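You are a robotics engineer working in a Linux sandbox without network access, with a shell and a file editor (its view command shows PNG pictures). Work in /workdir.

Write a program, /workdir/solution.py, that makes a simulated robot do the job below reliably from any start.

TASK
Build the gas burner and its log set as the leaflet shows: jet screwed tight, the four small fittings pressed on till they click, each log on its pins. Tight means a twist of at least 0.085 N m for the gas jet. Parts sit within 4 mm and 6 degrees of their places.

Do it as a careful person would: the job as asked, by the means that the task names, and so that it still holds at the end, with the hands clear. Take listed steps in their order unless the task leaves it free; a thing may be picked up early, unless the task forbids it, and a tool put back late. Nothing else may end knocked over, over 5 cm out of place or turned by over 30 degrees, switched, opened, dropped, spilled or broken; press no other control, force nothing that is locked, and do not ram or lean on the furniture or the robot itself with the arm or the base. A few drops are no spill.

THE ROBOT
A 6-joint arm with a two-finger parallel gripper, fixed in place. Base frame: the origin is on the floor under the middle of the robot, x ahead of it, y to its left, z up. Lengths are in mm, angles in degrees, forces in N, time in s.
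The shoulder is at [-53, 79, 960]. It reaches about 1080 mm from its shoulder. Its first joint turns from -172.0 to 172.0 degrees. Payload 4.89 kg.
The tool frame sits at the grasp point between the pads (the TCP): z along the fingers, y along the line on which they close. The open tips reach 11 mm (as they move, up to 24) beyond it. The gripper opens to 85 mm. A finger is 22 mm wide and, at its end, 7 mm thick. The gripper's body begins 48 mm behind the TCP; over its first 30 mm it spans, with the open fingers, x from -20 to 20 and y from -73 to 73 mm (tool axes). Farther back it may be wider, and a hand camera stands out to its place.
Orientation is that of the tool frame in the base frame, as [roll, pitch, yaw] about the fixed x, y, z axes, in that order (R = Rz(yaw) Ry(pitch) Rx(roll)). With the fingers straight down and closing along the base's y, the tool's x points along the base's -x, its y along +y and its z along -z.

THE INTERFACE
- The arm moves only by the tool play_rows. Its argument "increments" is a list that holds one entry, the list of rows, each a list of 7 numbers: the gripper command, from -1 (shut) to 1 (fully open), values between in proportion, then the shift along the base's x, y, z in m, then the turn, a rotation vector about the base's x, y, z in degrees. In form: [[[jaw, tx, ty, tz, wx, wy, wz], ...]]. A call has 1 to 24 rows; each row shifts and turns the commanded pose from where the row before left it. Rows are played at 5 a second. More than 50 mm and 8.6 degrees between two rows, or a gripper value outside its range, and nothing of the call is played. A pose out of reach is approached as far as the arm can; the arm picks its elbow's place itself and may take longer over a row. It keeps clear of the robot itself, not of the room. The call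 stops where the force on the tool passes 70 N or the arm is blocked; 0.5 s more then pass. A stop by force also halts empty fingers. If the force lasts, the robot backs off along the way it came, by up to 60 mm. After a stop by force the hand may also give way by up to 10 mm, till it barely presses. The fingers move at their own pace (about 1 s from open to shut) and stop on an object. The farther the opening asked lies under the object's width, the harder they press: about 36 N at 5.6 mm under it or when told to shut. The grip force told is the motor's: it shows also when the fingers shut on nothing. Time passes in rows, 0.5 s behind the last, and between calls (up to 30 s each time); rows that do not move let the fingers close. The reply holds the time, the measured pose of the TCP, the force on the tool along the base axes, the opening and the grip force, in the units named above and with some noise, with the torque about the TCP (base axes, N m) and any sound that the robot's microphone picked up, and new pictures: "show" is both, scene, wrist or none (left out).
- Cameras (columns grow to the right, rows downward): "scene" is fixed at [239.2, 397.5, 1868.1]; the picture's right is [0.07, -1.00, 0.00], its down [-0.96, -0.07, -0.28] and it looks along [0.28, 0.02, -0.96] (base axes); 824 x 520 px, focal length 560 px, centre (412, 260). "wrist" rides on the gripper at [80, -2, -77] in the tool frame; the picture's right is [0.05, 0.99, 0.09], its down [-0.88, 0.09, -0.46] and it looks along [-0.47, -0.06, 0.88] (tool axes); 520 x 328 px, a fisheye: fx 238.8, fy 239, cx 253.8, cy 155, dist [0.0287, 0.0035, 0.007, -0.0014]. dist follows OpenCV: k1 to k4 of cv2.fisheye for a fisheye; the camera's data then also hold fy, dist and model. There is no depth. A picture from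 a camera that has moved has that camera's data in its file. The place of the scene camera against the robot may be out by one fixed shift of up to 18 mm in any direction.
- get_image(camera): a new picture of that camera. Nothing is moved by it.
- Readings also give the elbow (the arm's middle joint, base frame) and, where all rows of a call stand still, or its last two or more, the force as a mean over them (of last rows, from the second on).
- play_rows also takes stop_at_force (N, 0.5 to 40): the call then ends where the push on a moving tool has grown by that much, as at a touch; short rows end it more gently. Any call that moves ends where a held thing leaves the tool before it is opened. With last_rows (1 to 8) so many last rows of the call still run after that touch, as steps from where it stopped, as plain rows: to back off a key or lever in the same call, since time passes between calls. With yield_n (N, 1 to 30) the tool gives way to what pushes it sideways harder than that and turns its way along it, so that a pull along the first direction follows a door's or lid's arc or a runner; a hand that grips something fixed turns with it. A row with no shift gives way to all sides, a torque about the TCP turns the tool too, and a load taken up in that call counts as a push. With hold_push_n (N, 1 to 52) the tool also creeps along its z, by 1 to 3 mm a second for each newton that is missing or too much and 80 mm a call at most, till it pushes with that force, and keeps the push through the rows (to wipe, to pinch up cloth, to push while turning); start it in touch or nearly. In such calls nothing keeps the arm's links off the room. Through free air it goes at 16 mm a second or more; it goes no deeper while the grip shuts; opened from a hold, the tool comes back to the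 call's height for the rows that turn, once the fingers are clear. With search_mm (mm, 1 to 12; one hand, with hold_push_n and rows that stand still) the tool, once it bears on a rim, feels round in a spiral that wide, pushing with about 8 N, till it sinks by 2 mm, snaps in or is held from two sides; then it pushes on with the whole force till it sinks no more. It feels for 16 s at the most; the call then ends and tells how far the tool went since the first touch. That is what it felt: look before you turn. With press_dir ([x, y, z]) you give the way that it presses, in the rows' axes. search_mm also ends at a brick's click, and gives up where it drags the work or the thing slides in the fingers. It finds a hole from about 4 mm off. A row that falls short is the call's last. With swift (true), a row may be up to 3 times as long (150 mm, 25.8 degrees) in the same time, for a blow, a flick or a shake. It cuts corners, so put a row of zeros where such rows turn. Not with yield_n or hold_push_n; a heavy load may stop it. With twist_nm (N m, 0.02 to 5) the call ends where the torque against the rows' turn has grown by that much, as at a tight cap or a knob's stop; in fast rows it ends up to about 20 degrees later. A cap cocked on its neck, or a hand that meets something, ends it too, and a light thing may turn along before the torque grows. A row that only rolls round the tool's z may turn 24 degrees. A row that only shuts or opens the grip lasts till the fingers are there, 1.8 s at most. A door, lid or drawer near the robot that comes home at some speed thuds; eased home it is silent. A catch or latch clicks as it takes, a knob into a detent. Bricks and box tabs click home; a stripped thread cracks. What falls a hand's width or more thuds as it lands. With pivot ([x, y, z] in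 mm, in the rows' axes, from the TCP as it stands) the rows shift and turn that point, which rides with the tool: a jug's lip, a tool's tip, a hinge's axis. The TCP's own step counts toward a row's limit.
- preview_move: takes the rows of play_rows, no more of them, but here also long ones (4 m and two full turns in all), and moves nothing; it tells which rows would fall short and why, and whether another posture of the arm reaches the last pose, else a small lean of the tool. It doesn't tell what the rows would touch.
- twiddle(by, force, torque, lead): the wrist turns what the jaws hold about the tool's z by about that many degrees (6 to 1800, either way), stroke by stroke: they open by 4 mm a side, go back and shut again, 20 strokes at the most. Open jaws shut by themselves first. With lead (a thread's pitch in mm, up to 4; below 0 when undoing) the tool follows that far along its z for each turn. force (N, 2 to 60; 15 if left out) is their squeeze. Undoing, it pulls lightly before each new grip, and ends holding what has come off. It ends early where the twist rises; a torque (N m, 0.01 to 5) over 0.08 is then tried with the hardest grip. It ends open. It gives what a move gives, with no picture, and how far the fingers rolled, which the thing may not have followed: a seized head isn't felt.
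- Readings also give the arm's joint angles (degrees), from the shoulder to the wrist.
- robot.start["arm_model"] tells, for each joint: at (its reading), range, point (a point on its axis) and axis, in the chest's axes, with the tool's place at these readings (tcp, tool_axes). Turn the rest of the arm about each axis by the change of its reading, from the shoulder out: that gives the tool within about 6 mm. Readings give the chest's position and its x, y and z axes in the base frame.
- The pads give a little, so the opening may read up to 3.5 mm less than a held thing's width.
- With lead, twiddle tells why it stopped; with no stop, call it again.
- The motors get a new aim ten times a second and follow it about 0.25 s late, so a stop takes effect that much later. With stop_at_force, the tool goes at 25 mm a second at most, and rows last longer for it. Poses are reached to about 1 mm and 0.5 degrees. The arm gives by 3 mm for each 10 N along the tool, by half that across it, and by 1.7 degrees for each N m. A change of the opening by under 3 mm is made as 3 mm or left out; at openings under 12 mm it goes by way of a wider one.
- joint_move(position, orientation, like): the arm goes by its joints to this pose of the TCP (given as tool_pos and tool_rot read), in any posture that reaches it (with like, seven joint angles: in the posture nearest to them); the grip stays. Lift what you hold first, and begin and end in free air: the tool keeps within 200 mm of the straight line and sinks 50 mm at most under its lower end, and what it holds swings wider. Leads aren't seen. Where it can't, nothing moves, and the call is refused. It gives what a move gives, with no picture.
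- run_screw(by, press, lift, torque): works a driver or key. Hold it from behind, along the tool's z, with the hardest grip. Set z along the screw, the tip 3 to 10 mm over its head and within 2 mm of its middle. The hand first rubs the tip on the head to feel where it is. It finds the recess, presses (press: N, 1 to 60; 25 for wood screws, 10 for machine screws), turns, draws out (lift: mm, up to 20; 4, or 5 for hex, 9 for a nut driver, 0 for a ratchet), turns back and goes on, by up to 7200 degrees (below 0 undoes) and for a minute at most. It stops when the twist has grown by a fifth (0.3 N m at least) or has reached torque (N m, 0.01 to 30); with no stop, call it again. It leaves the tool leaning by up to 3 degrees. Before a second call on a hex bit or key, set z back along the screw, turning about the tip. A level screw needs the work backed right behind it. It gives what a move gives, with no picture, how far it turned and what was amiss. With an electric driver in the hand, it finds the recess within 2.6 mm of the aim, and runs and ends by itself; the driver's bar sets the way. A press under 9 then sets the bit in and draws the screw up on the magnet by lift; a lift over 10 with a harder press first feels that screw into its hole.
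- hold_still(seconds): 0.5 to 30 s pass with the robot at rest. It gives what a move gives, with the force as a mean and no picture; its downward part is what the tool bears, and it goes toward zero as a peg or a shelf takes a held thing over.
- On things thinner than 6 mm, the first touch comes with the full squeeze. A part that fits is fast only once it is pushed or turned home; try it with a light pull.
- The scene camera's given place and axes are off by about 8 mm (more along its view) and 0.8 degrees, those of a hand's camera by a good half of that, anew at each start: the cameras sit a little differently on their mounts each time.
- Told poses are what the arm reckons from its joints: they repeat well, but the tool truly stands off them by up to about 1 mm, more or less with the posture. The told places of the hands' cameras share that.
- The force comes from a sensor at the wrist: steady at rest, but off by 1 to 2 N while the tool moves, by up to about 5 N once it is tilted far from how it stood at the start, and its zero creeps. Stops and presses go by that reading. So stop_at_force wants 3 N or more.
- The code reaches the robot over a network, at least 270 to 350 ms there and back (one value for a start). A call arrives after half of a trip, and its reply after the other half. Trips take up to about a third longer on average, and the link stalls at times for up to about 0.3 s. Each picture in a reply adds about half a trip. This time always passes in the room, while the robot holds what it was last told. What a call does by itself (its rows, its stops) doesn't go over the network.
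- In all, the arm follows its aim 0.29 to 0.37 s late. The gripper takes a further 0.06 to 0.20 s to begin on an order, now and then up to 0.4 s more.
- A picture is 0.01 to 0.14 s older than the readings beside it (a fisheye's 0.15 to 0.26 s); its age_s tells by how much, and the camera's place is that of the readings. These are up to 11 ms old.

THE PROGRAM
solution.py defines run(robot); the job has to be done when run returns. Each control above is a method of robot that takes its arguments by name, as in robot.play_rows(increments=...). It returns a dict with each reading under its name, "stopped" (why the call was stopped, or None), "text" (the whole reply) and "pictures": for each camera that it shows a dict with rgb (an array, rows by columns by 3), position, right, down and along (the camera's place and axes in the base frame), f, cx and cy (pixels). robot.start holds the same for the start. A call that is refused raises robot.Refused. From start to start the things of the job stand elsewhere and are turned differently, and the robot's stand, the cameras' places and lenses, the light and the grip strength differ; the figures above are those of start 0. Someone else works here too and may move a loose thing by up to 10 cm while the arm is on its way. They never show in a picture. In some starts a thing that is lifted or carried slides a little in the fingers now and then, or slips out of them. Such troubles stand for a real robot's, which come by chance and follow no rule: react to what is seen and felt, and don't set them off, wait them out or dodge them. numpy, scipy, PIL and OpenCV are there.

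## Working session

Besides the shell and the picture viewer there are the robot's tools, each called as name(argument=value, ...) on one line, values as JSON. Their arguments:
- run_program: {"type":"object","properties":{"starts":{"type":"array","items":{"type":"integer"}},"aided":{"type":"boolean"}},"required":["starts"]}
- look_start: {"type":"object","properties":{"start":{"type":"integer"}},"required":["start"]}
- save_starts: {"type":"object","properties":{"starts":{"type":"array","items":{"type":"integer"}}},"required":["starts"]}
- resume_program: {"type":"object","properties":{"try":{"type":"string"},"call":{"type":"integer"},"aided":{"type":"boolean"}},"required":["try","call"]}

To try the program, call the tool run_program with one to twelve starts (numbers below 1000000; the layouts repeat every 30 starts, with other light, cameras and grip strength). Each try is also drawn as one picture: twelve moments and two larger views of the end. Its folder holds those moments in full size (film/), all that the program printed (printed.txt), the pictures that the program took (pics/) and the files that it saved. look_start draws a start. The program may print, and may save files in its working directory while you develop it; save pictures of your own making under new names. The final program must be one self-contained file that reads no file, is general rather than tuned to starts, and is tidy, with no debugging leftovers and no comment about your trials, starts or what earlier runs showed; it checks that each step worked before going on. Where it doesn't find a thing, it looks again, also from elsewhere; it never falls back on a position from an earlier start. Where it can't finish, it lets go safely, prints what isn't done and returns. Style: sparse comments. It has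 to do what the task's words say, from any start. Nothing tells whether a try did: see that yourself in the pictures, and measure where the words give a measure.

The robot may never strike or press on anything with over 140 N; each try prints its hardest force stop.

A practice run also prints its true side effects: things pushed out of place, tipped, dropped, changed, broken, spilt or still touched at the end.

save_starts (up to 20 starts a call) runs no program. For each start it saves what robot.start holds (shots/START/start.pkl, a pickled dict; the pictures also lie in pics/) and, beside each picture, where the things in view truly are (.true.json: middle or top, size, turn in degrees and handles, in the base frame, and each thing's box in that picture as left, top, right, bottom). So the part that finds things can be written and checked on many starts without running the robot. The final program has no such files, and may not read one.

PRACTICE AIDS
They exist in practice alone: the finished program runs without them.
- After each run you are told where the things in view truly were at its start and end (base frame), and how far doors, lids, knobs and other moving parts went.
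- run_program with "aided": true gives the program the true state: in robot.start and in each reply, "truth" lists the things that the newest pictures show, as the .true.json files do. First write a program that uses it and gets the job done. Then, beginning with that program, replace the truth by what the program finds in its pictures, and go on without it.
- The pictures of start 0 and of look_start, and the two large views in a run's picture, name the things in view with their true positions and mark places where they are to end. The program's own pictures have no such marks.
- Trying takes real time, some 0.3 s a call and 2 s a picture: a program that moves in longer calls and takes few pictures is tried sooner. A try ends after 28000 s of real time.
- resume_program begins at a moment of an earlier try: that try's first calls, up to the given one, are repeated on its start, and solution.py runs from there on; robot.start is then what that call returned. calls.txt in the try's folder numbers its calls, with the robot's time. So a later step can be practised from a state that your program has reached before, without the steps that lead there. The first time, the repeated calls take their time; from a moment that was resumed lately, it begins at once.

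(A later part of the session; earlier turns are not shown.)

run_program(starts=[54,52,61,62,63,65,66,67,68,69,71,88], aided=true)

```text
start 54: the program ran to its end; ended at 1188 s after 535 calls; force stops 0; side effects: none; picture: runs/036_start54/film.png
truly, at the start (base frame, mm): burner bar middle [338.0, 756.0, 758.0], turned 52.0 degrees; grate bar middle [651.0, 397.0, 782.0], turned -49.0 degrees; grate bar middle [697.0, 326.0, 782.0], turned -33.0 degrees; oak log middle [231.0, 812.0, 768.0], turned 64.0 degrees; ash log middle [68.0, 873.0, 768.0], turned -69.0 degrees; birch log middle [802.0, 233.0, 755.0], turned 46.0 degrees; charred log middle [782.0, 464.0, 755.0], turned -51.0 degrees; birch log middle [889.0, 542.0, 755.0], turned 133.0 degrees; gas jet middle [638.0, 722.0, 753.0], turned -28.0 degrees; pilot hood middle [445.0, 468.0, 752.0], turned 70.0 degrees; spark electrode middle [758.0, 591.0, 752.0], turned -176.0 degrees; flame sensor middle [692.0, 553.0, 750.0], turned 168.0 degrees; igniter button middle [720.0, 616.0, 754.0], turned -128.0 degrees
truly, at the end (base frame, mm): burner bar middle [503.0, 649.0, 788.0], turned -40.0 degrees; grate bar middle [443.0, 698.0, 798.0], turned -40.0 degrees; grate bar middle [565.0, 595.0, 798.0], turned -40.0 degrees; oak log middle [533.0, 680.0, 840.0], turned -40.0 degrees; ash log middle [475.0, 613.0, 840.0], turned 140.0 degrees; birch log middle [564.0, 596.0, 861.0], turned 25.0 degrees; charred log middle [504.0, 647.0, 861.0], turned 50.0 degrees; birch log middle [444.0, 698.0, 861.0], turned 74.0 degrees; pilot hood middle [372.0, 622.0, 781.0], turned 150.0 degrees; spark electrode middle [407.0, 593.0, 783.0], turned -40.0 degrees; flame sensor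 middle [441.0, 564.0, 785.0], turned -54.0 degrees; igniter button middle [522.0, 496.0, 774.0], turned -76.0 degrees; burner pan middle [493.0, 633.0, 768.0], turned -40.0 degrees; wooden rest middle [334.0, 780.0, 747.0], turned -27.0 degrees; leaflet middle [648.0, 946.0, 876.0], turned -49.0 degrees
gas jet: tightened with 0.21 N m
The burner and its log set are built.

start 52: the program ran to its end; ended at 1012 s after 456 calls; force stops 0; side effects: none; picture: runs/036_start52/film.png
truly, at the start (base frame, mm): burner bar middle [417.0, 608.0, 756.0], turned 35.0 degrees; grate bar middle [577.0, 206.0, 780.0], turned -32.0 degrees; grate bar middle [647.0, 124.0, 780.0], turned -48.0 degrees; oak log middle [316.0, 808.0, 765.0], turned 50.0 degrees; ash log middle [436.0, 737.0, 765.0], turned 23.0 degrees; birch log middle [825.0, 230.0, 753.0], turned 131.0 degrees; charred log middle [734.0, 1.0, 753.0], turned -152.0 degrees; birch log middle [933.0, 278.0, 753.0], turned 2.0 degrees; gas jet middle [764.0, 401.0, 750.0], turned -33.0 degrees; pilot hood middle [687.0, 295.0, 749.0], turned 10.0 degrees; spark electrode middle [371.0, 408.0, 749.0], turned -49.0 degrees; flame sensor middle [665.0, 558.0, 748.0], turned 12.0 degrees; igniter button middle [753.0, 512.0, 751.0], turned -105.0 degrees; wooden rest middle [406.0, 609.0, 745.0], turned -51.0 degrees
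truly, at the end (base frame, mm): burner bar middle [569.0, 463.0, 786.0], turned -57.0 degrees; grate bar middle [527.0, 528.0, 796.0], turned -57.0 degrees; grate bar middle [615.0, 393.0, 796.0], turned 123.0 degrees; oak log middle [609.0, 485.0, 837.0], turned 123.0 degrees; ash log middle [533.0, 436.0, 837.0], turned 123.0 degrees; birch log middle [528.0, 527.0, 859.0], turned -122.0 degrees; charred log middle [571.0, 461.0, 859.0], turned -147.0 degrees; birch log middle [614.0, 394.0, 859.0], turned 8.0 degrees; pilot hood middle [437.0, 475.0, 779.0], turned 149.0 degrees; spark electrode middle [461.0, 437.0, 781.0], turned -72.0 degrees; flame sensor middle [486.0, 399.0, 783.0], turned -102.0 degrees; igniter button middle [543.0, 312.0, 771.0], turned 32.0 degrees; burner pan middle [556.0, 451.0, 766.0], turned -57.0 degrees; wooden rest middle [406.0, 609.0, 745.0], turned -51.0 degrees; leaflet middle [874.0, 566.0, 873.0], turned -59.0 degrees
gas jet: tightened with 0.27 N m
The burner and its log set are built.

start 61: the program ran to its end; ended at 1857 s after 877 calls; force stops 0; side effects: none; picture: runs/036_start61/film.png
truly, at the start (base frame, mm): burner bar middle [346.0, 677.0, 758.0], turned 65.0 degrees; grate bar middle [615.0, 312.0, 782.0], turned 75.0 degrees; grate bar middle [787.0, 270.0, 782.0], turned -78.0 degrees; oak log middle [353.0, 847.0, 767.0], turned 57.0 degrees; ash log middle [208.0, 892.0, 767.0], turned -166.0 degrees; birch log middle [846.0, 178.0, 755.0], turned -150.0 degrees; charred log middle [806.0, 478.0, 755.0], turned 167.0 degrees; birch log middle [943.0, 589.0, 755.0], turned 132.0 degrees; gas jet middle [683.0, 708.0, 752.0], turned 42.0 degrees; pilot hood middle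 [501.0, 388.0, 752.0], turned 146.0 degrees; spark electrode middle [469.0, 437.0, 751.0], turned 59.0 degrees; flame sensor middle [845.0, 363.0, 750.0], turned -1.0 degrees; igniter button middle [738.0, 445.0, 753.0], turned -125.0 degrees
truly, at the end (base frame, mm): burner bar middle [578.0, 618.0, 788.0], turned -32.0 degrees; grate bar middle [512.0, 658.0, 798.0], turned 149.0 degrees; grate bar middle [649.0, 575.0, 798.0], turned -32.0 degrees; oak log middle [604.0, 655.0, 839.0], turned 149.0 degrees; ash log middle [558.0, 578.0, 839.0], turned -31.0 degrees; birch log middle [647.0, 576.0, 861.0], turned 34.0 degrees; charred log middle [580.0, 617.0, 861.0], turned -121.0 degrees; birch log middle [513.0, 658.0, 861.0], turned -96.0 degrees; pilot hood middle [453.0, 573.0, 781.0], turned 166.0 degrees; spark electrode middle [492.0, 549.0, 783.0], turned -92.0 degrees; flame sensor middle [530.0, 526.0, 785.0], turned -94.0 degrees; igniter button middle [620.0, 471.0, 773.0], turned 55.0 degrees; burner pan middle [571.0, 602.0, 768.0], turned -31.0 degrees; wooden rest middle [355.0, 661.0, 747.0], turned -27.0 degrees; leaflet middle [746.0, 864.0, 875.0], turned -34.0 degrees
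gas jet: the part slipped out of the fingers
gas jet: the gas jet does not go onto its place
gas jet: tightened with 0.31 N m
flame sensor: the flame sensor does not go onto its place
The burner and its log set are built.

start 62: the program ran to its end; ended at 1360 s after 608 calls; force stops 0; side effects: none; picture: runs/036_start62/film.png
truly, at the start (base frame, mm): burner bar middle [621.0, -212.0, 745.0], turned -49.0 degrees; grate bar middle [278.0, -549.0, 770.0], turned -114.0 degrees; grate bar middle [167.0, -612.0, 770.0], turned -167.0 degrees; oak log middle [894.0, -83.0, 755.0], turned -26.0 degrees; ash log middle [738.0, -119.0, 755.0], turned 136.0 degrees; birch log middle [106.0, -766.0, 743.0], turned -167.0 degrees; charred log middle [472.0, -781.0, 743.0], turned -139.0 degrees; birch log middle [331.0, -725.0, 743.0], turned -135.0 degrees; gas jet middle [55.0, -673.0, 740.0], turned 7.0 degrees; pilot hood middle [279.0, -381.0, 739.0], turned 104.0 degrees; spark electrode middle [400.0, -631.0, 739.0], turned -2.0 degrees; flame sensor middle [285.0, -486.0, 738.0], turned 137.0 degrees; igniter button middle [495.0, -630.0, 741.0], turned -89.0 degrees; burner pan middle [506.0, -397.0, 756.0], turned -133.0 degrees
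truly, at the end (base frame, mm): burner bar middle [521.0, -407.0, 776.0], turned -133.0 degrees; grate bar middle [573.0, -351.0, 786.0], turned 48.0 degrees; grate bar middle [200.0, -580.0, 742.0], turned 5.0 degrees; oak log middle [894.0, -83.0, 755.0], turned -26.0 degrees; ash log middle [738.0, -119.0, 755.0], turned 136.0 degrees; birch log middle [106.0, -766.0, 743.0], turned -167.0 degrees; charred log middle [472.0, -781.0, 743.0], turned -139.0 degrees; birch log middle [331.0, -725.0, 743.0], turned -135.0 degrees; pilot hood middle [500.0, -276.0, 769.0], turned 63.0 degrees; spark electrode middle [470.0, -309.0, 771.0], turned -178.0 degrees; flame sensor middle [439.0, -342.0, 773.0], turned 168.0 degrees; igniter button middle [368.0, -420.0, 761.0], turned 79.0 degrees; wooden rest middle [661.0, -229.0, 735.0], turned -152.0 degrees
gas jet: tightened with 0.21 N m
grate bar: the part slipped out of the fingers
grate bar: the part slipped out of the fingers
grate bar: the grate bar is not to be seen
grate bar: the grate bar is not to be seen
grate bar: the grate bar is not to be seen
grate bar: the grate bar is not to be seen
grate bar: the grate bar is not to be seen
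Stopped: the grate bar could not be mounted. Not done: grate bar, ash log, oak log, birch log, birch log, charred log

start 63: the program ran to its end; ended at 1038 s after 475 calls; force stops 0; side effects: none; picture: runs/036_start63/film.png
truly, at the start (base frame, mm): burner bar middle [587.0, 715.0, 746.0], turned 136.0 degrees; grate bar middle [857.0, 82.0, 776.0], turned 102.0 degrees; grate bar middle [654.0, 224.0, 776.0], turned -84.0 degrees; oak log middle [337.0, 744.0, 761.0], turned 54.0 degrees; ash log middle [200.0, 779.0, 761.0], turned 26.0 degrees; birch log middle [869.0, 460.0, 749.0], turned 151.0 degrees; charred log middle [784.0, 168.0, 749.0], turned 37.0 degrees; birch log middle [848.0, 369.0, 749.0], turned 121.0 degrees; gas jet middle [740.0, 273.0, 746.0], turned 74.0 degrees; pilot hood middle [492.0, 326.0, 746.0], turned 157.0 degrees; spark electrode middle [622.0, 299.0, 745.0], turned 151.0 degrees; flame sensor middle [751.0, 511.0, 744.0], turned 84.0 degrees; igniter button middle [693.0, 400.0, 747.0], turned 151.0 degrees
truly, at the end (base frame, mm): 
gas jet: tightened with 0.28 N m
grate bar: the part slipped out of the fingers
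The burner and its log set are built.

start 65: the program ran to its end; ended at 1085 s after 469 calls; force stops 0; side effects: none; picture: runs/036_start65/film.png
truly, at the start (base frame, mm): burner bar middle [681.0, 19.0, 759.0], turned 146.0 degrees; grate bar middle [328.0, -330.0, 785.0], turned -114.0 degrees; grate bar middle [300.0, -400.0, 785.0], turned -124.0 degrees; oak log middle [783.0, 66.0, 771.0], turned -51.0 degrees; ash log middle [763.0, 196.0, 771.0], turned -38.0 degrees; birch log middle [357.0, -261.0, 758.0], turned -47.0 degrees; charred log middle [292.0, -538.0, 758.0], turned -74.0 degrees; birch log middle [457.0, -414.0, 758.0], turned 73.0 degrees; gas jet middle [183.0, -446.0, 756.0], turned 139.0 degrees; pilot hood middle [575.0, -569.0, 755.0], turned -44.0 degrees; spark electrode middle [446.0, -82.0, 755.0], turned -58.0 degrees; flame sensor middle [373.0, -476.0, 753.0], turned -141.0 degrees; igniter button middle [603.0, -410.0, 757.0], turned 127.0 degrees; wooden rest middle [708.0, 32.0, 750.0], turned -139.0 degrees; burner pan middle [575.0, -167.0, 771.0], turned -126.0 degrees
truly, at the end (base frame, mm): burner bar middle [591.0, -175.0, 791.0], turned -126.0 degrees; grate bar middle [637.0, -113.0, 801.0], turned -126.0 degrees; grate bar middle [542.0, -242.0, 801.0], turned 54.0 degrees; oak log middle [626.0, -205.0, 843.0], turned 54.0 degrees; ash log middle [553.0, -151.0, 843.0], turned -126.0 degrees; birch log middle [637.0, -115.0, 864.0], turned -11.0 degrees; charred log middle [590.0, -179.0, 864.0], turned -36.0 degrees; birch log middle [543.0, -242.0, 864.0], turned -61.0 degrees; pilot hood middle [556.0, -47.0, 784.0], turned 98.0 degrees; spark electrode middle [529.0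, -84.0, 786.0], turned -127.0 degrees; flame sensor middle [503.0, -120.0, 788.0], turned -157.0 degrees; igniter button middle [441.0, -205.0, 777.0], turned -105.0 degrees; burner pan middle [575.0, -167.0, 771.0], turned -126.0 degrees; wooden rest middle [708.0, 32.0, 750.0], turned -139.0 degrees; leaflet middle [913.0, -320.0, 879.0], turned -131.0 degrees
gas jet: tightened with 0.25 N m
The burner and its log set are built.

start 66: the program ran to its end; ended at 1197 s after 518 calls; force stops 0; side effects: none; picture: runs/036_start66/film.png
truly, at the start (base frame, mm): burner bar middle [338.0, 650.0, 748.0], turned 48.0 degrees; grate bar middle [895.0, 381.0, 772.0], turned 71.0 degrees; grate bar middle [724.0, 294.0, 772.0], turned -118.0 degrees; oak log middle [334.0, 791.0, 757.0], turned 59.0 degrees; ash log middle [181.0, 862.0, 757.0], turned -104.0 degrees; birch log middle [923.0, 233.0, 745.0], turned 168.0 degrees; charred log middle [709.0, 199.0, 745.0], turned -13.0 degrees; birch log middle [743.0, 503.0, 745.0], turned -127.0 degrees; gas jet middle [594.0, 671.0, 742.0], turned -38.0 degrees; pilot hood middle [609.0, 315.0, 742.0], turned 151.0 degrees; spark electrode middle [579.0, 269.0, 741.0], turned 74.0 degrees; flame sensor middle [491.0, 290.0, 740.0], turned -85.0 degrees; igniter button middle [818.0, 160.0, 743.0], turned 97.0 degrees
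truly, at the end (base frame, mm): burner bar middle [518.0, 547.0, 778.0], turned -39.0 degrees; grate bar middle [583.0, 496.0, 788.0], turned 141.0 degrees; grate bar middle [458.0, 596.0, 788.0], turned -39.0 degrees; oak log middle [548.0, 581.0, 829.0], turned 142.0 degrees; ash log middle [492.0, 511.0, 829.0], turned -38.0 degrees; birch log middle [582.0, 496.0, 851.0], turned 26.0 degrees; charred log middle [521.0, 546.0, 851.0], turned -129.0 degrees; birch log middle [459.0, 595.0, 851.0], turned -104.0 degrees; pilot hood middle [389.0, 518.0, 771.0], turned 172.0 degrees; spark electrode middle [424.0, 490.0, 773.0], turned -39.0 degrees; flame sensor middle [459.0, 461.0, 775.0], turned -56.0 degrees; igniter button middle [541.0, 396.0, 763.0], turned -140.0 degrees; burner pan middle [510.0, 532.0, 758.0], turned -39.0 degrees; wooden rest middle [346.0, 670.0, 737.0], turned -41.0 degrees; leaflet middle [750.0, 797.0, 865.0], turned -41.0 degrees
gas jet: tightened with 0.23 N m
oak log: the part slipped out of the fingers
The burner and its log set are built.

start 67: the program ran to its end; ended at 1117 s after 482 calls; force stops 0; side effects: none; picture: runs/036_start67/film.png
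truly, at the start (base frame, mm): burner bar middle [143.0, 701.0, 758.0], turned 56.0 degrees; grate bar middle [50.0, 926.0, 782.0], turned 159.0 degrees; grate bar middle [547.0, 395.0, 782.0], turned -25.0 degrees; oak log middle [58.0, 765.0, 768.0], turned 63.0 degrees; ash log middle [371.0, 397.0, 768.0], turned -39.0 degrees; birch log middle [810.0, 532.0, 755.0], turned 122.0 degrees; charred log middle [619.0, 299.0, 755.0], turned 32.0 degrees; birch log middle [695.0, 433.0, 755.0], turned 48.0 degrees; gas jet middle [497.0, 758.0, 753.0], turned -125.0 degrees; pilot hood middle [605.0, 514.0, 752.0], turned -140.0 degrees; spark electrode middle [722.0, 273.0, 752.0], turned -31.0 degrees; flame sensor middle [609.0, 367.0, 750.0], turned -85.0 degrees; igniter button middle [585.0, 633.0, 754.0], turned 140.0 degrees; wooden rest middle [135.0, 681.0, 747.0], turned -42.0 degrees
truly, at the end (base frame, mm): burner bar middle [398.0, 627.0, 788.0], turned -43.0 degrees; grate bar middle [458.0, 570.0, 798.0], turned -43.0 degrees; grate bar middle [341.0, 680.0, 798.0], turned 137.0 degrees; oak log middle [431.0, 659.0, 840.0], turned 137.0 degrees; ash log middle [369.0, 593.0, 840.0], turned 137.0 degrees; birch log middle [458.0, 572.0, 861.0], turned -158.0 degrees; charred log middle [400.0, 626.0, 861.0], turned 47.0 degrees; birch log middle [342.0, 679.0, 861.0], turned -108.0 degrees; pilot hood middle [267.0, 607.0, 781.0], turned 151.0 degrees; spark electrode middle [299.0, 577.0, 783.0], turned -56.0 degrees; flame sensor middle [332.0, 546.0, 785.0], turned -64.0 degrees; igniter button middle [409.0, 474.0, 774.0], turned -162.0 degrees; burner pan middle [388.0, 612.0, 768.0], turned -43.0 degrees; wooden rest middle [135.0,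 681.0, 747.0], turned -42.0 degrees; leaflet middle [651.0, 838.0, 876.0], turned -35.0 degrees
gas jet: tightened with 0.28 N m
The burner and its log set are built.

start 68: the program ran to its end; ended at 1318 s after 620 calls; force stops 0; side effects: none; picture: runs/036_start68/film.png
truly, at the start (base frame, mm): burner bar middle [147.0, 673.0, 754.0], turned 67.0 degrees; grate bar middle [526.0, 389.0, 777.0], turned -44.0 degrees; grate bar middle [638.0, 177.0, 777.0], turned 67.0 degrees; oak log middle [165.0, 870.0, 763.0], turned 49.0 degrees; ash log middle [26.0, 947.0, 763.0], turned -123.0 degrees; birch log middle [683.0, 288.0, 750.0], turned -69.0 degrees; charred log middle [642.0, 462.0, 750.0], turned -40.0 degrees; birch log middle [738.0, 539.0, 750.0], turned -179.0 degrees; gas jet middle [475.0, 470.0, 748.0], turned -128.0 degrees; pilot hood middle [383.0, 368.0, 747.0], turned 169.0 degrees; spark electrode middle [527.0, 628.0, 747.0], turned -169.0 degrees; flame sensor middle [549.0, 310.0, 746.0], turned 150.0 degrees; igniter button middle [419.0, 778.0, 749.0], turned -123.0 degrees; burner pan middle [341.0, 594.0, 763.0], turned -38.0 degrees; wooden rest middle [151.0, 703.0, 742.0], turned -39.0 degrees
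truly, at the end (base frame, mm): burner bar middle [350.0, 609.0, 784.0], turned -37.0 degrees; grate bar middle [289.0, 657.0, 793.0], turned -38.0 degrees; grate bar middle [416.0, 559.0, 793.0], turned 142.0 degrees; oak log middle [381.0, 644.0, 835.0], turned -38.0 degrees; ash log middle [325.0, 572.0, 835.0], turned -38.0 degrees; birch log middle [415.0, 560.0, 856.0], turned -153.0 degrees; charred log middle [352.0, 608.0, 856.0], turned -127.0 degrees; birch log middle [290.0, 656.0, 856.0], turned -102.0 degrees; pilot hood middle [221.0, 577.0, 777.0], turned 156.0 degrees; spark electrode middle [257.0, 550.0, 779.0], turned -48.0 degrees; flame sensor middle [293.0, 522.0, 781.0], turned -52.0 degrees; igniter button middle [376.0, 458.0, 769.0], turned 50.0 degrees; burner pan middle [341.0, 594.0, 763.0], turned -38.0 degrees; wooden rest middle [151.0, 703.0, 742.0], turned -39.0 degrees; leaflet middle [529.0, 889.0, 871.0], turned -36.0 degrees
gas jet: tightened with 0.39 N m
The burner and its log set are built.

start 69: the program ran to its end; ended at 1204 s after 542 calls; force stops 0; side effects: none; picture: runs/036_start69/film.png
truly, at the start (base frame, mm): burner bar middle [634.0, -267.0, 763.0], turned 128.0 degrees; grate bar middle [250.0, -287.0, 787.0], turned 138.0 degrees; grate bar middle [192.0, -524.0, 787.0], turned -76.0 degrees; oak log middle [879.0, -64.0, 773.0], turned -66.0 degrees; ash log middle [676.0, -134.0, 773.0], turned -22.0 degrees; birch log middle [63.0, -568.0, 760.0], turned -35.0 degrees; charred log middle [444.0, -772.0, 760.0], turned 126.0 degrees; birch log middle [244.0, -737.0, 760.0], turned -30.0 degrees; gas jet middle [232.0, -406.0, 758.0], turned -159.0 degrees; pilot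 hood middle [168.0, -481.0, 757.0], turned -151.0 degrees; spark electrode middle [290.0, -619.0, 757.0], turned -32.0 degrees; flame sensor middle [119.0, -647.0, 755.0], turned 147.0 degrees; igniter button middle [396.0, -584.0, 759.0], turned -145.0 degrees; wooden rest middle [617.0, -228.0, 752.0], turned -132.0 degrees; burner pan middle [445.0, -361.0, 773.0], turned -139.0 degrees
truly, at the end (base frame, mm): burner bar middle [458.0, -373.0, 793.0], turned -139.0 degrees; grate bar middle [517.0, -323.0, 803.0], turned -139.0 degrees; grate bar middle [396.0, -427.0, 803.0], turned 40.0 degrees; oak log middle [487.0, -409.0, 845.0], turned 41.0 degrees; ash log middle [428.0, -340.0, 845.0], turned 41.0 degrees; birch log middle [397.0, -426.0, 866.0], turned 106.0 degrees; charred log middle [457.0, -375.0, 866.0], turned 131.0 degrees; birch log middle [517.0, -324.0, 866.0], turned 156.0 degrees; pilot hood middle [453.0, -240.0, 786.0], turned 69.0 degrees; spark electrode middle [419.0, -269.0, 788.0], turned 146.0 degrees; flame sensor middle [385.0, -299.0, 790.0], turned -124.0 degrees; igniter button middle [305.0, -367.0, 779.0], turned -179.0 degrees; burner pan middle [445.0, -361.0, 773.0], turned -139.0 degrees; wooden rest middle [617.0, -228.0, 752.0], turned -132.0 degrees; leaflet middle [735.0, -578.0, 881.0], turned -142.0 degrees
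gas jet: tightened with 0.26 N m
The burner and its log set are built.

start 71: the program ran to its end; ended at 1076 s after 485 calls; force stops 0; side effects: none; picture: runs/036_start71/film.png
truly, at the start (base frame, mm): burner bar middle [565.0, 397.0, 746.0], turned 29.0 degrees; grate bar middle [700.0, -92.0, 770.0], turned -60.0 degrees; grate bar middle [672.0, -183.0, 770.0], turned -53.0 degrees; oak log middle [598.0, 635.0, 756.0], turned -149.0 degrees; ash log middle [562.0, 505.0, 756.0], turned 28.0 degrees; birch log middle [998.0, -44.0, 743.0], turned -104.0 degrees; charred log middle [679.0, -309.0, 743.0], turned -44.0 degrees; birch log middle [849.0, -181.0, 743.0], turned -50.0 degrees; gas jet middle [795.0, 16.0, 741.0], turned 29.0 degrees; pilot hood middle [968.0, 118.0, 740.0], turned 106.0 degrees; spark electrode middle [678.0, -14.0, 740.0], turned 82.0 degrees; flame sensor middle [848.0, 106.0, 738.0], turned -37.0 degrees; igniter button middle [829.0, -8.0, 742.0], turned 117.0 degrees
truly, at the end (base frame, mm): burner bar middle [664.0, 184.0, 776.0], turned -127.0 degrees; grate bar middle [710.0, 246.0, 786.0], turned 53.0 degrees; grate bar middle [614.0, 119.0, 786.0], turned 53.0 degrees; oak log middle [698.0, 155.0, 828.0], turned -127.0 degrees; ash log middle [627.0, 210.0, 828.0], turned 53.0 degrees; birch log middle [709.0, 246.0, 849.0], turned -12.0 degrees; charred log middle [663.0, 182.0, 849.0], turned -37.0 degrees; birch log middle [615.0, 120.0, 849.0], turned 118.0 degrees; pilot hood middle [630.0, 313.0, 769.0], turned 109.0 degrees; spark electrode middle [603.0, 277.0, 771.0], turned 158.0 degrees; flame sensor middle [576.0, 241.0, 773.0], turned 112.0 degrees; igniter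 button middle [513.0, 157.0, 762.0], turned -146.0 degrees; burner pan middle [648.0, 193.0, 756.0], turned -127.0 degrees; wooden rest middle [597.0, 413.0, 735.0], turned -60.0 degrees; leaflet middle [939.0, 392.0, 864.0], turned -72.0 degrees
gas jet: tightened with 0.25 N m
The burner and its log set are built.

start 88: the program ran to its end; ended at 1159 s after 531 calls; force stops 0; side effects: none; picture: runs/036_start88/film.png
truly, at the start (base frame, mm): burner bar middle [610.0, 746.0, 746.0], turned 139.0 degrees; grate bar middle [484.0, 399.0, 776.0], turned 61.0 degrees; grate bar middle [702.0, 385.0, 776.0], turned -36.0 degrees; oak log middle [217.0, 849.0, 762.0], turned 58.0 degrees; ash log middle [117.0, 921.0, 762.0], turned 57.0 degrees; birch log middle [868.0, 409.0, 749.0], turned -73.0 degrees; charred log middle [742.0, 248.0, 749.0], turned 138.0 degrees; birch log middle [884.0, 659.0, 749.0], turned -99.0 degrees; gas jet middle [677.0, 513.0, 747.0], turned -55.0 degrees; pilot hood middle [615.0, 297.0, 746.0], turned 130.0 degrees; spark electrode middle [652.0, 425.0, 746.0], turned -107.0 degrees; flame sensor middle [773.0, 334.0, 744.0], turned -79.0 degrees; igniter button middle [780.0, 485.0, 748.0], turned -27.0 degrees
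truly, at the end (base frame, mm): burner bar middle [502.0, 639.0, 782.0], turned -46.0 degrees; grate bar middle [449.0, 696.0, 792.0], turned 134.0 degrees; grate bar middle [560.0, 581.0, 792.0], turned -46.0 degrees; oak log middle [536.0, 670.0, 834.0], turned -46.0 degrees; ash log middle [472.0, 607.0, 834.0], turned -46.0 degrees; birch log middle [559.0, 581.0, 855.0], turned 19.0 degrees; charred log middle [504.0, 638.0, 855.0], turned -136.0 degrees; birch log middle [449.0, 695.0, 855.0], turned 69.0 degrees; pilot hood middle [370.0, 626.0, 775.0], turned 55.0 degrees; spark electrode middle [402.0, 594.0, 777.0], turned -61.0 degrees; flame sensor middle [433.0, 562.0, 779.0], turned -45.0 degrees; igniter button middle [506.0, 487.0, 768.0], turned -29.0 degrees; burner pan middle [492.0, 626.0, 762.0], turned -46.0 degrees; wooden rest middle [287.0, 797.0, 741.0], turned -25.0 degrees; leaflet middle [612.0, 979.0, 870.0], turned -43.0 degrees
gas jet: tightened with 0.21 N m
pilot hood: the part slipped out of the fingers
The burner and its log set are built.
```

```bash
cd /workdir; dev/sum.sh 036
```

```text
== 036_start52 ga bu pi sp f fl (reg@256 0.64) (reg@263 0.61) ig gr gr as oa bi bi ch JUDGE ok 0.97
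== 036_start54 f ga f bu pi sp f fl ig gr gr (spot@392 0.48) as oa RAKE@447 bi bi ch JUDGE ok 1.79
== 036_start61 f <60 stopped in row 11: the held thing left the tool; the comma>
   [60 gas jet the part slipped out of the fingers] (last@67 0.49) RAKE@74
   [81 in the way oak log] f
   [100 in the way burner bar] f f (last@147 0.54) (meas@156 0.49)
   [251 gas jet the gas jet does not go onto its place] (meas@255 0.5) f gax10 bu f pi sp f
   [556 flame sensor the flame sensor does not go onto its place] flx10 ig gr gr as oa RAKE@781 bix2 bi ch JUDGE ok 1.47
== 036_start62 ga bu pi sp f fl ig <299 stopped in row 4: the held thing left the tool; the comman>
   [299 grate bar the part slipped out of the fingers] gr.52 <337 stopped in row 4: the held thing left the tool; the comman>
   [337 grate bar the part slipped out of the fingers] (spot@341 0.16) (spot@348 0.19) (spot@362 0.09) (spot@376 0.0) (spot@390 0.06)
   [390 grate bar the grate bar is not to be seen] (spot@395 0.15) (spot@402 0.21) (spot@416 0.09) (spot@430 0.0) (spot@444 0.09)
   [444 grate bar the grate bar is not to be seen] (spot@449 0.15) (spot@456 0.15) (spot@470 0.09) (spot@484 0.0) (spot@498 0.07)
   [498 grate bar the grate bar is not to be seen] (spot@503 0.15) (spot@510 0.2) (spot@524 0.09) (spot@538 0.0) (spot@552 0.06)
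   [552 grate bar the grate bar is not to be seen] (spot@557 0.15) (spot@564 0.16) (spot@578 0.08) (spot@592 0.0) (spot@606 0.06)
   [606 grate bar the grate bar is not to be seen]
   [608 [('grate bar', np.float64(159.0), 0.0, 0), ('ash log', np.float64(369.1), 88.0, 0), ('oak log', np.flo]
== 036_start63 ga bu pi sp f fl ig <287 stopped in row 4: the held thing left the tool; the comman>
   [287 grate bar the part slipped out of the fingers] gr gr as oa bi bi ch
   [475 [('charred log', np.float64(437.9), 5.0, 0)] 437.93]
== 036_start65 ga bu pi sp f fl ig gr gr as oa bi bi ch JUDGE ok 2.26
== 036_start66 ga f bu f pi sp fl igx2 gr gr as <393 stopped in row 4: the held thing left the tool; the comman>
   [393 oak log the part slipped out of the fingers] (meas@397 0.52) oa bi (last@456 0.04) (spot@458 0.08) bi ch JUDGE ok 1.46
== 036_start67 ga bu f pi sp fl (spot@247 0.2) ig gr gr as oa bi bi ch JUDGE ok 1.94
== 036_start68 ga f bu f pi f spx7 f fl ig gr gr as oa bi bi ch JUDGE ok 2.20
== 036_start69 ga bu
   [97 in the way grate bar] f pi (last@163 0.00) (spot@165 0.23) f sp f fl ig gr gr as oa (reg@484 0.64) bi bi ch JUDGE ok 1.98
== 036_start71 ga f bu f pi sp.61 f fl ig (meas@331 0.44) gr.48 gr as oa bi bi ch JUDGE ok 1.76
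== 036_start88 ga f bu f <140 stopped in row 5: the held thing left the tool; the comman>
   [140 pilot hood the part slipped out of the fingers] (spot@144 0.0) pi f sp f fl ig gr gr as oa f bi bi ch JUDGE ok 1.79
```

```bash
cd /workdir && cp -r dev/src dev/bak/4 && wc -l dev/src/*.py && cat dev/src/01_geometry.py dev/src/02_models.py
```

```text
   92 dev/src/01_geometry.py
  186 dev/src/02_models.py
  223 dev/src/03_vision.py
  228 dev/src/04_finding.py
  204 dev/src/05_arm.py
  145 dev/src/06_grasps.py
  225 dev/src/07_bench.py
  224 dev/src/08_hands.py
  192 dev/src/09_job.py
 1719 total
"""Builds the gas log burner: jet, burner bar, four fittings, two grate bars, five logs.

Lengths are in mm and angles in degrees; a pose is a 4 x 4 matrix in the base frame.
"""
import itertools
from collections import namedtuple
from contextlib import suppress
from functools import lru_cache

import cv2
import numpy as np
from scipy.spatial import ConvexHull
from scipy.spatial.transform import Rotation

norm = np.linalg.norm
UP = np.array([0.0, 0.0, 1.0])


class Trouble(Exception):
    """A step did not work."""


# ---------------------------------------------------------------- poses

def unit(v):
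    v = np.asarray(v, float)
    return v / np.maximum(norm(v, axis=-1, keepdims=True), 1e-12)


def turn(vector):
    return cv2.Rodrigues(np.radians(np.asarray(vector, float)))[0]


def turn_vector(R):
    return Rotation.from_matrix(R).as_rotvec(degrees=True)


def rx(a):
    return turn((a, 0, 0))


def ry(a):
    return turn((0, a, 0))


def rz(a):
    return turn((0, 0, a))


def pose(p=(0, 0, 0), R=np.eye(3)):
    T = np.eye(4)
    T[:3, :3], T[:3, 3] = R, p
    return T


def inverse(T):
    return np.linalg.inv(T)


def apply(T, points):
    return np.asarray(points, float) @ T[:3, :3].T + T[:3, 3]


def twist(x):
    return pose(x[:3], turn(x[3:6]))


def shifted(T, d):
    return pose(T[:3, 3] + d, T[:3, :3])


def bearing(v):
    return np.degrees(np.arctan2(v[1], v[0]))


def heading(a):
    return rz(a)[:, 0]


def angle_between(a, b):
    return np.degrees(np.arccos(np.clip(unit(a) @ unit(b), -1, 1)))


def swing(a, b):
    """The least turn that takes the direction a to b."""
    return turn(unit(np.cross(a, b)) * angle_between(a, b))


def wrap(a, period=360):
    return (a + period / 2) % period - period / 2


# ---------------------------------------------------------------- shapes of the kit

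class Solid:
    """A convex piece of one material; trust tells how exact its outline is."""

    def __init__(self, tone, points, trust=1.0):
        self.tone, self.points, self.trust = tone, np.array(points, float), trust
        hull = ConvexHull(self.points)
        self.faces = self.points[hull.simplices]
        distinct = np.unique(np.round(hull.equations, 4), axis=0, return_index=True)[1]
        self.planes = hull.equations[distinct]
        self.box = np.array([self.points.min(0), self.points.max(0)])
        self.middle = self.box.mean(0)
        self.radius = norm(self.points - self.middle, axis=1).max()


class Shape:
    def __init__(self, *solids):
        self.solids, self.bulk = solids, [s for s in solids if s.tone != 'hole']
        self.points = np.vstack([s.points for s in self.bulk])
        self.box = np.array([self.points.min(0), self.points.max(0)])
        self.middle = self.box.mean(0)
        self.radius = norm(self.points - self.middle, axis=1).max()
        self.boxes = np.array([s.box for s in self.bulk])
        self.tone, self._skin = solids[0].tone, None

    def core(self):
        """The solids of the main material."""
        return Shape(*[s for s in self.solids if s.tone == self.tone])

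    def holds(self, points):
        return np.any([(points @ s.planes[:, :3].T + s.planes[:, 3]).max(-1) < 0 for s in self.bulk], axis=0)

    def skin(self):
        """Points all over the surface."""
        if self._skin is None:
            step = 3.0 if self.radius < 200 else 8.0
            points = []
            for a, b, c in np.vstack([s.faces for s in self.bulk]):
                n = int(max(norm(a - b), norm(b - c), norm(c - a)) / step) + 1
                i, j = np.nonzero(np.add.outer(np.arange(n + 1), np.arange(n + 1)) <= n)
                points.append(a + np.outer(i / n, b - a) + np.outer(j / n, c - a))
            points = np.vstack(points)
            self._skin = points[np.unique(np.floor(points / step), axis=0, return_index=True)[1]]
        return self._skin


def block(tone, xs, ys, zs, trust=1.0):
    return Solid(tone, list(itertools.product(xs, ys, zs)), trust)


def bevelled(tone, xs, ys, zs, bevel, trust=1.0):
    points = np.array(list(itertools.product(xs, ys, zs)))
    inward = bevel * np.sign(points.mean(0) - points)
    return Solid(tone, np.vstack([points + inward * (1 - axis) for axis in np.eye(3)]), trust)


def lathe(tone, profile, at=(0, 0), sides=24, trust=1.0):
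    angles = (np.arange(sides) + 0.5) * 2 * np.pi / sides
    return Solid(tone, [(at[0] + r * np.cos(a), at[1] + r * np.sin(a), z)
                        for r, z in profile for a in angles], trust)


def rod(tone, r, low, high, at=(0, 0), sides=24):
    return lathe(tone, [(r, low), (r, high)], at, sides)


def pin(low, high, at, tone='pin'):
    return lathe(tone, [(3.5, low), (3.5, high - 2.5), (2.3, high)], at, 16)


def log_shape(tone, half, r, axis, top, hole, pins=()):
    angles = np.arange(32) * np.pi / 16
    body = Solid(tone, [(x, r * np.cos(a), np.clip(axis + min(r, 21.4) * np.sin(a), 0, top))
                        for x in (-half, half) for a in angles], 0.1)
    holes = [rod('hole', 4.15, top - 1, top + 0.1, (x, 0)) for x in (-hole, hole)]
    return Shape(body, *holes, *[pin(top, top + 15, (x, 0)) for x in pins])


def grate_shape():
    solids = [block('iron', (-76.6, 76.6), (-8.7, 8.7), (45.5, 55))]
    for s in (-1, 1):
        solids += [block('iron', (s * 59.3, s * 76.7), (-8.5, 8.5), (5.6, 45.5)),
                   block('iron', (s * 59.3, s * 76.7), (-15.6, 15.6), (0, 5.6)),
                   pin(55, 77.5, (s * 45, 0))]
    return Shape(*solids)


def bar_shape():
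    ports = [rod('hole', 0.85, 22.1, 22.25, (x, y), 8) for x in range(-99, 100, 6) for y in (-4.5, 4.5)]
    return Shape(block('shine', (-107.5, 112.5), (-12.3, 12.3), (21.2, 22.2), 0.4),
                 lathe('shine', [(14, 20.6), (10, 22.2)], (-122, 0), trust=0.4),
                 bevelled('steel', (-107.5, 112.9), (-12.7, 12.7), (4.2, 21.8), 1, 0.1),
                 lathe('steel', [(14.5, 0), (14.5, 20.4)], (-122, 0), trust=0.1),
                 block('pin', (112.9, 130.8), (-8.9, 8.9), (11, 12)),
                 block('steel', (112.9, 130.8), (-8.9, 8.9), (4, 11), 0.1),
                 rod('hole', 3.7, 11.5, 12.1, (122, 0)), *ports)


DECK = 16.0
SPINE = 17.5
STUDS = {'pilot hood': -85, 'spark electrode': -40, 'flame sensor': 5, 'igniter button': 110}
STUD_ROW = -86.4


def pan_shape():
    solids = [bevelled('pan', (-154.8, 154.8), (-107.25, 107.25), (4, DECK), 1),
              block('pan', (-90, 90), (-50, 50), (0, 4)),
              block('label', (29.9, 82.1), (-92, -80.8), (DECK, DECK + 0.3)),
              rod('brass', 12, DECK, 22.2, (-122, SPINE), 6),
              rod('brass', 3.4, 22.2, 30, (-122, SPINE), 12),
              rod('pin', 7.9, DECK, 38, (122, SPINE)),
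              rod('pin', 2.8, 38, 50, (122, SPINE), 12)]
    for x in STUDS.values():
        solids += [rod('brass', 10.4, DECK, 20.2, (x, STUD_ROW)),
                   pin(20.2, 30, (x, STUD_ROW), 'brass')]
    for x, y in itertools.product((-80, 80), (-68, 68)):
        solids.append(rod('pin', 2.8, DECK, 30, (x, SPINE + y), 12))
    return Shape(*solids)


SHAPES = {
    'burner pan': pan_shape(),
    'leaflet': Shape(block('card', (-210, 210), (4, 193), (0, 3)),
                     Solid('paper', [(x, y, z) for x in (-210, 210)
                                     for y, z in ((0, 0), (135, 265), (138, 263), (4, 0))])),
    'wooden rest': Shape(block('wood', (-62, 62), (-8, 8), (0, 6)),
                         *[block('wood', (s * 62, s * 78), (-25, 25), (0, 8)) for s in (-1, 1)]),
    'gas jet': Shape(rod('brass', 10.3, 0, 12.2, sides=6),
                     lathe('brass', [(6, 12.2), (6, 16), (2.8, 19)])),
    'burner bar': bar_shape(),
    'pilot hood': Shape(lathe('brass', [(8.3, 0), (8.3, 15.3), (5, 19.2)]),
                        rod('brass', 4.9, 19.2, 27.8),
                        lathe('brass', [(8.8, 27.8), (8.8, 30.4), (2.5, 36)])),
    'spark electrode': Shape(lathe('white', [(8.4, 0), (8.4, 18), (5.4, 28.6)]),
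                             rod('pin', 1.1, 28.6, 40, sides=8)),
    'flame sensor': Shape(lathe('copper', [(8.3, 0), (8.3, 14.7), (4.2, 17.7)]),
                          lathe('copper', [(4.2, 17.7), (4.2, 36), (1.8, 44)])),
    'igniter button': Shape(lathe('red', [(11.8, 0), (11.8, 18.2), (9.3, 21.2)]), rod('hole', 4.1, -0.1, 0.1)),
    'grate bar': grate_shape(),
    'oak log': log_shape('oak', 139.7, 23, 14.6, 34.2, 80, (-100, 0, 100)),
    'ash log': log_shape('ash', 114.8, 20, 15, 34.2, 80, (-58, 0, 58)),
    'birch log': log_shape('white', 74.6, 14.3, 10.8, 24.2, 49.7),
    'charred log': log_shape('iron', 69.8, 14.4, 10.8, 24.2, 45),
}
SHAPES['studs'] = Shape(*[s for s in SHAPES['burner pan'].solids if s.tone != 'pan'])


class Thing:
    def __init__(self, name, T):
        self.name, self.shape, self.T = name, SHAPES[name], T

    def middle(self):
        return apply(self.T, self.shape.middle)

    def spin(self, angle):
        centre = apply(self.T, self.shape.core().middle)
        self.T = pose(centre, rz(angle)) @ pose(-centre) @ self.T


# ---------------------------------------------------------------- shape of the hand

def tip_reach(width):
    """How far the fingertips reach beyond the TCP."""
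    return np.sqrt(57.5 ** 2 - (width / 2 - 5.6) ** 2) - 33


@lru_cache(None)
def hand_boxes(width):
    """Low and high corners of the boxes that fill the hand: four for the fingertips, the camera's last."""
    z, h = tip_reach(width), width / 2
    boxes = []
    for half, inner, outer, back, front in ((11, h, h + 7.5, z - 38, z), (9, h + 7.5, h + 12.5, z - 38, z - 6),
                                            (14, h + 1, h + 32, z - 62, z - 38),
                                            (20, min(h + 1, 8), max(h + 32, 68), -88, z - 62)):
        boxes += [((-half, s * inner, back), (half, s * outer, front)) for s in (-1, 1)]
    boxes += [((-20, -45, -106), (20, 45, -62)), ((-40, -40, -290), (40, 40, -104)),
              ((-60, -21, -125), (-20, 21, -85)), ((40, -20, -132), (102, 20, -82))]
    return np.sort(np.array(boxes, float), axis=1)


@lru_cache(None)
def hand_shape(width):
    return Shape(*[block('hand', *(box + [[-0.8], [0.8]]).T) for box in hand_boxes(width)[:-1]])
```

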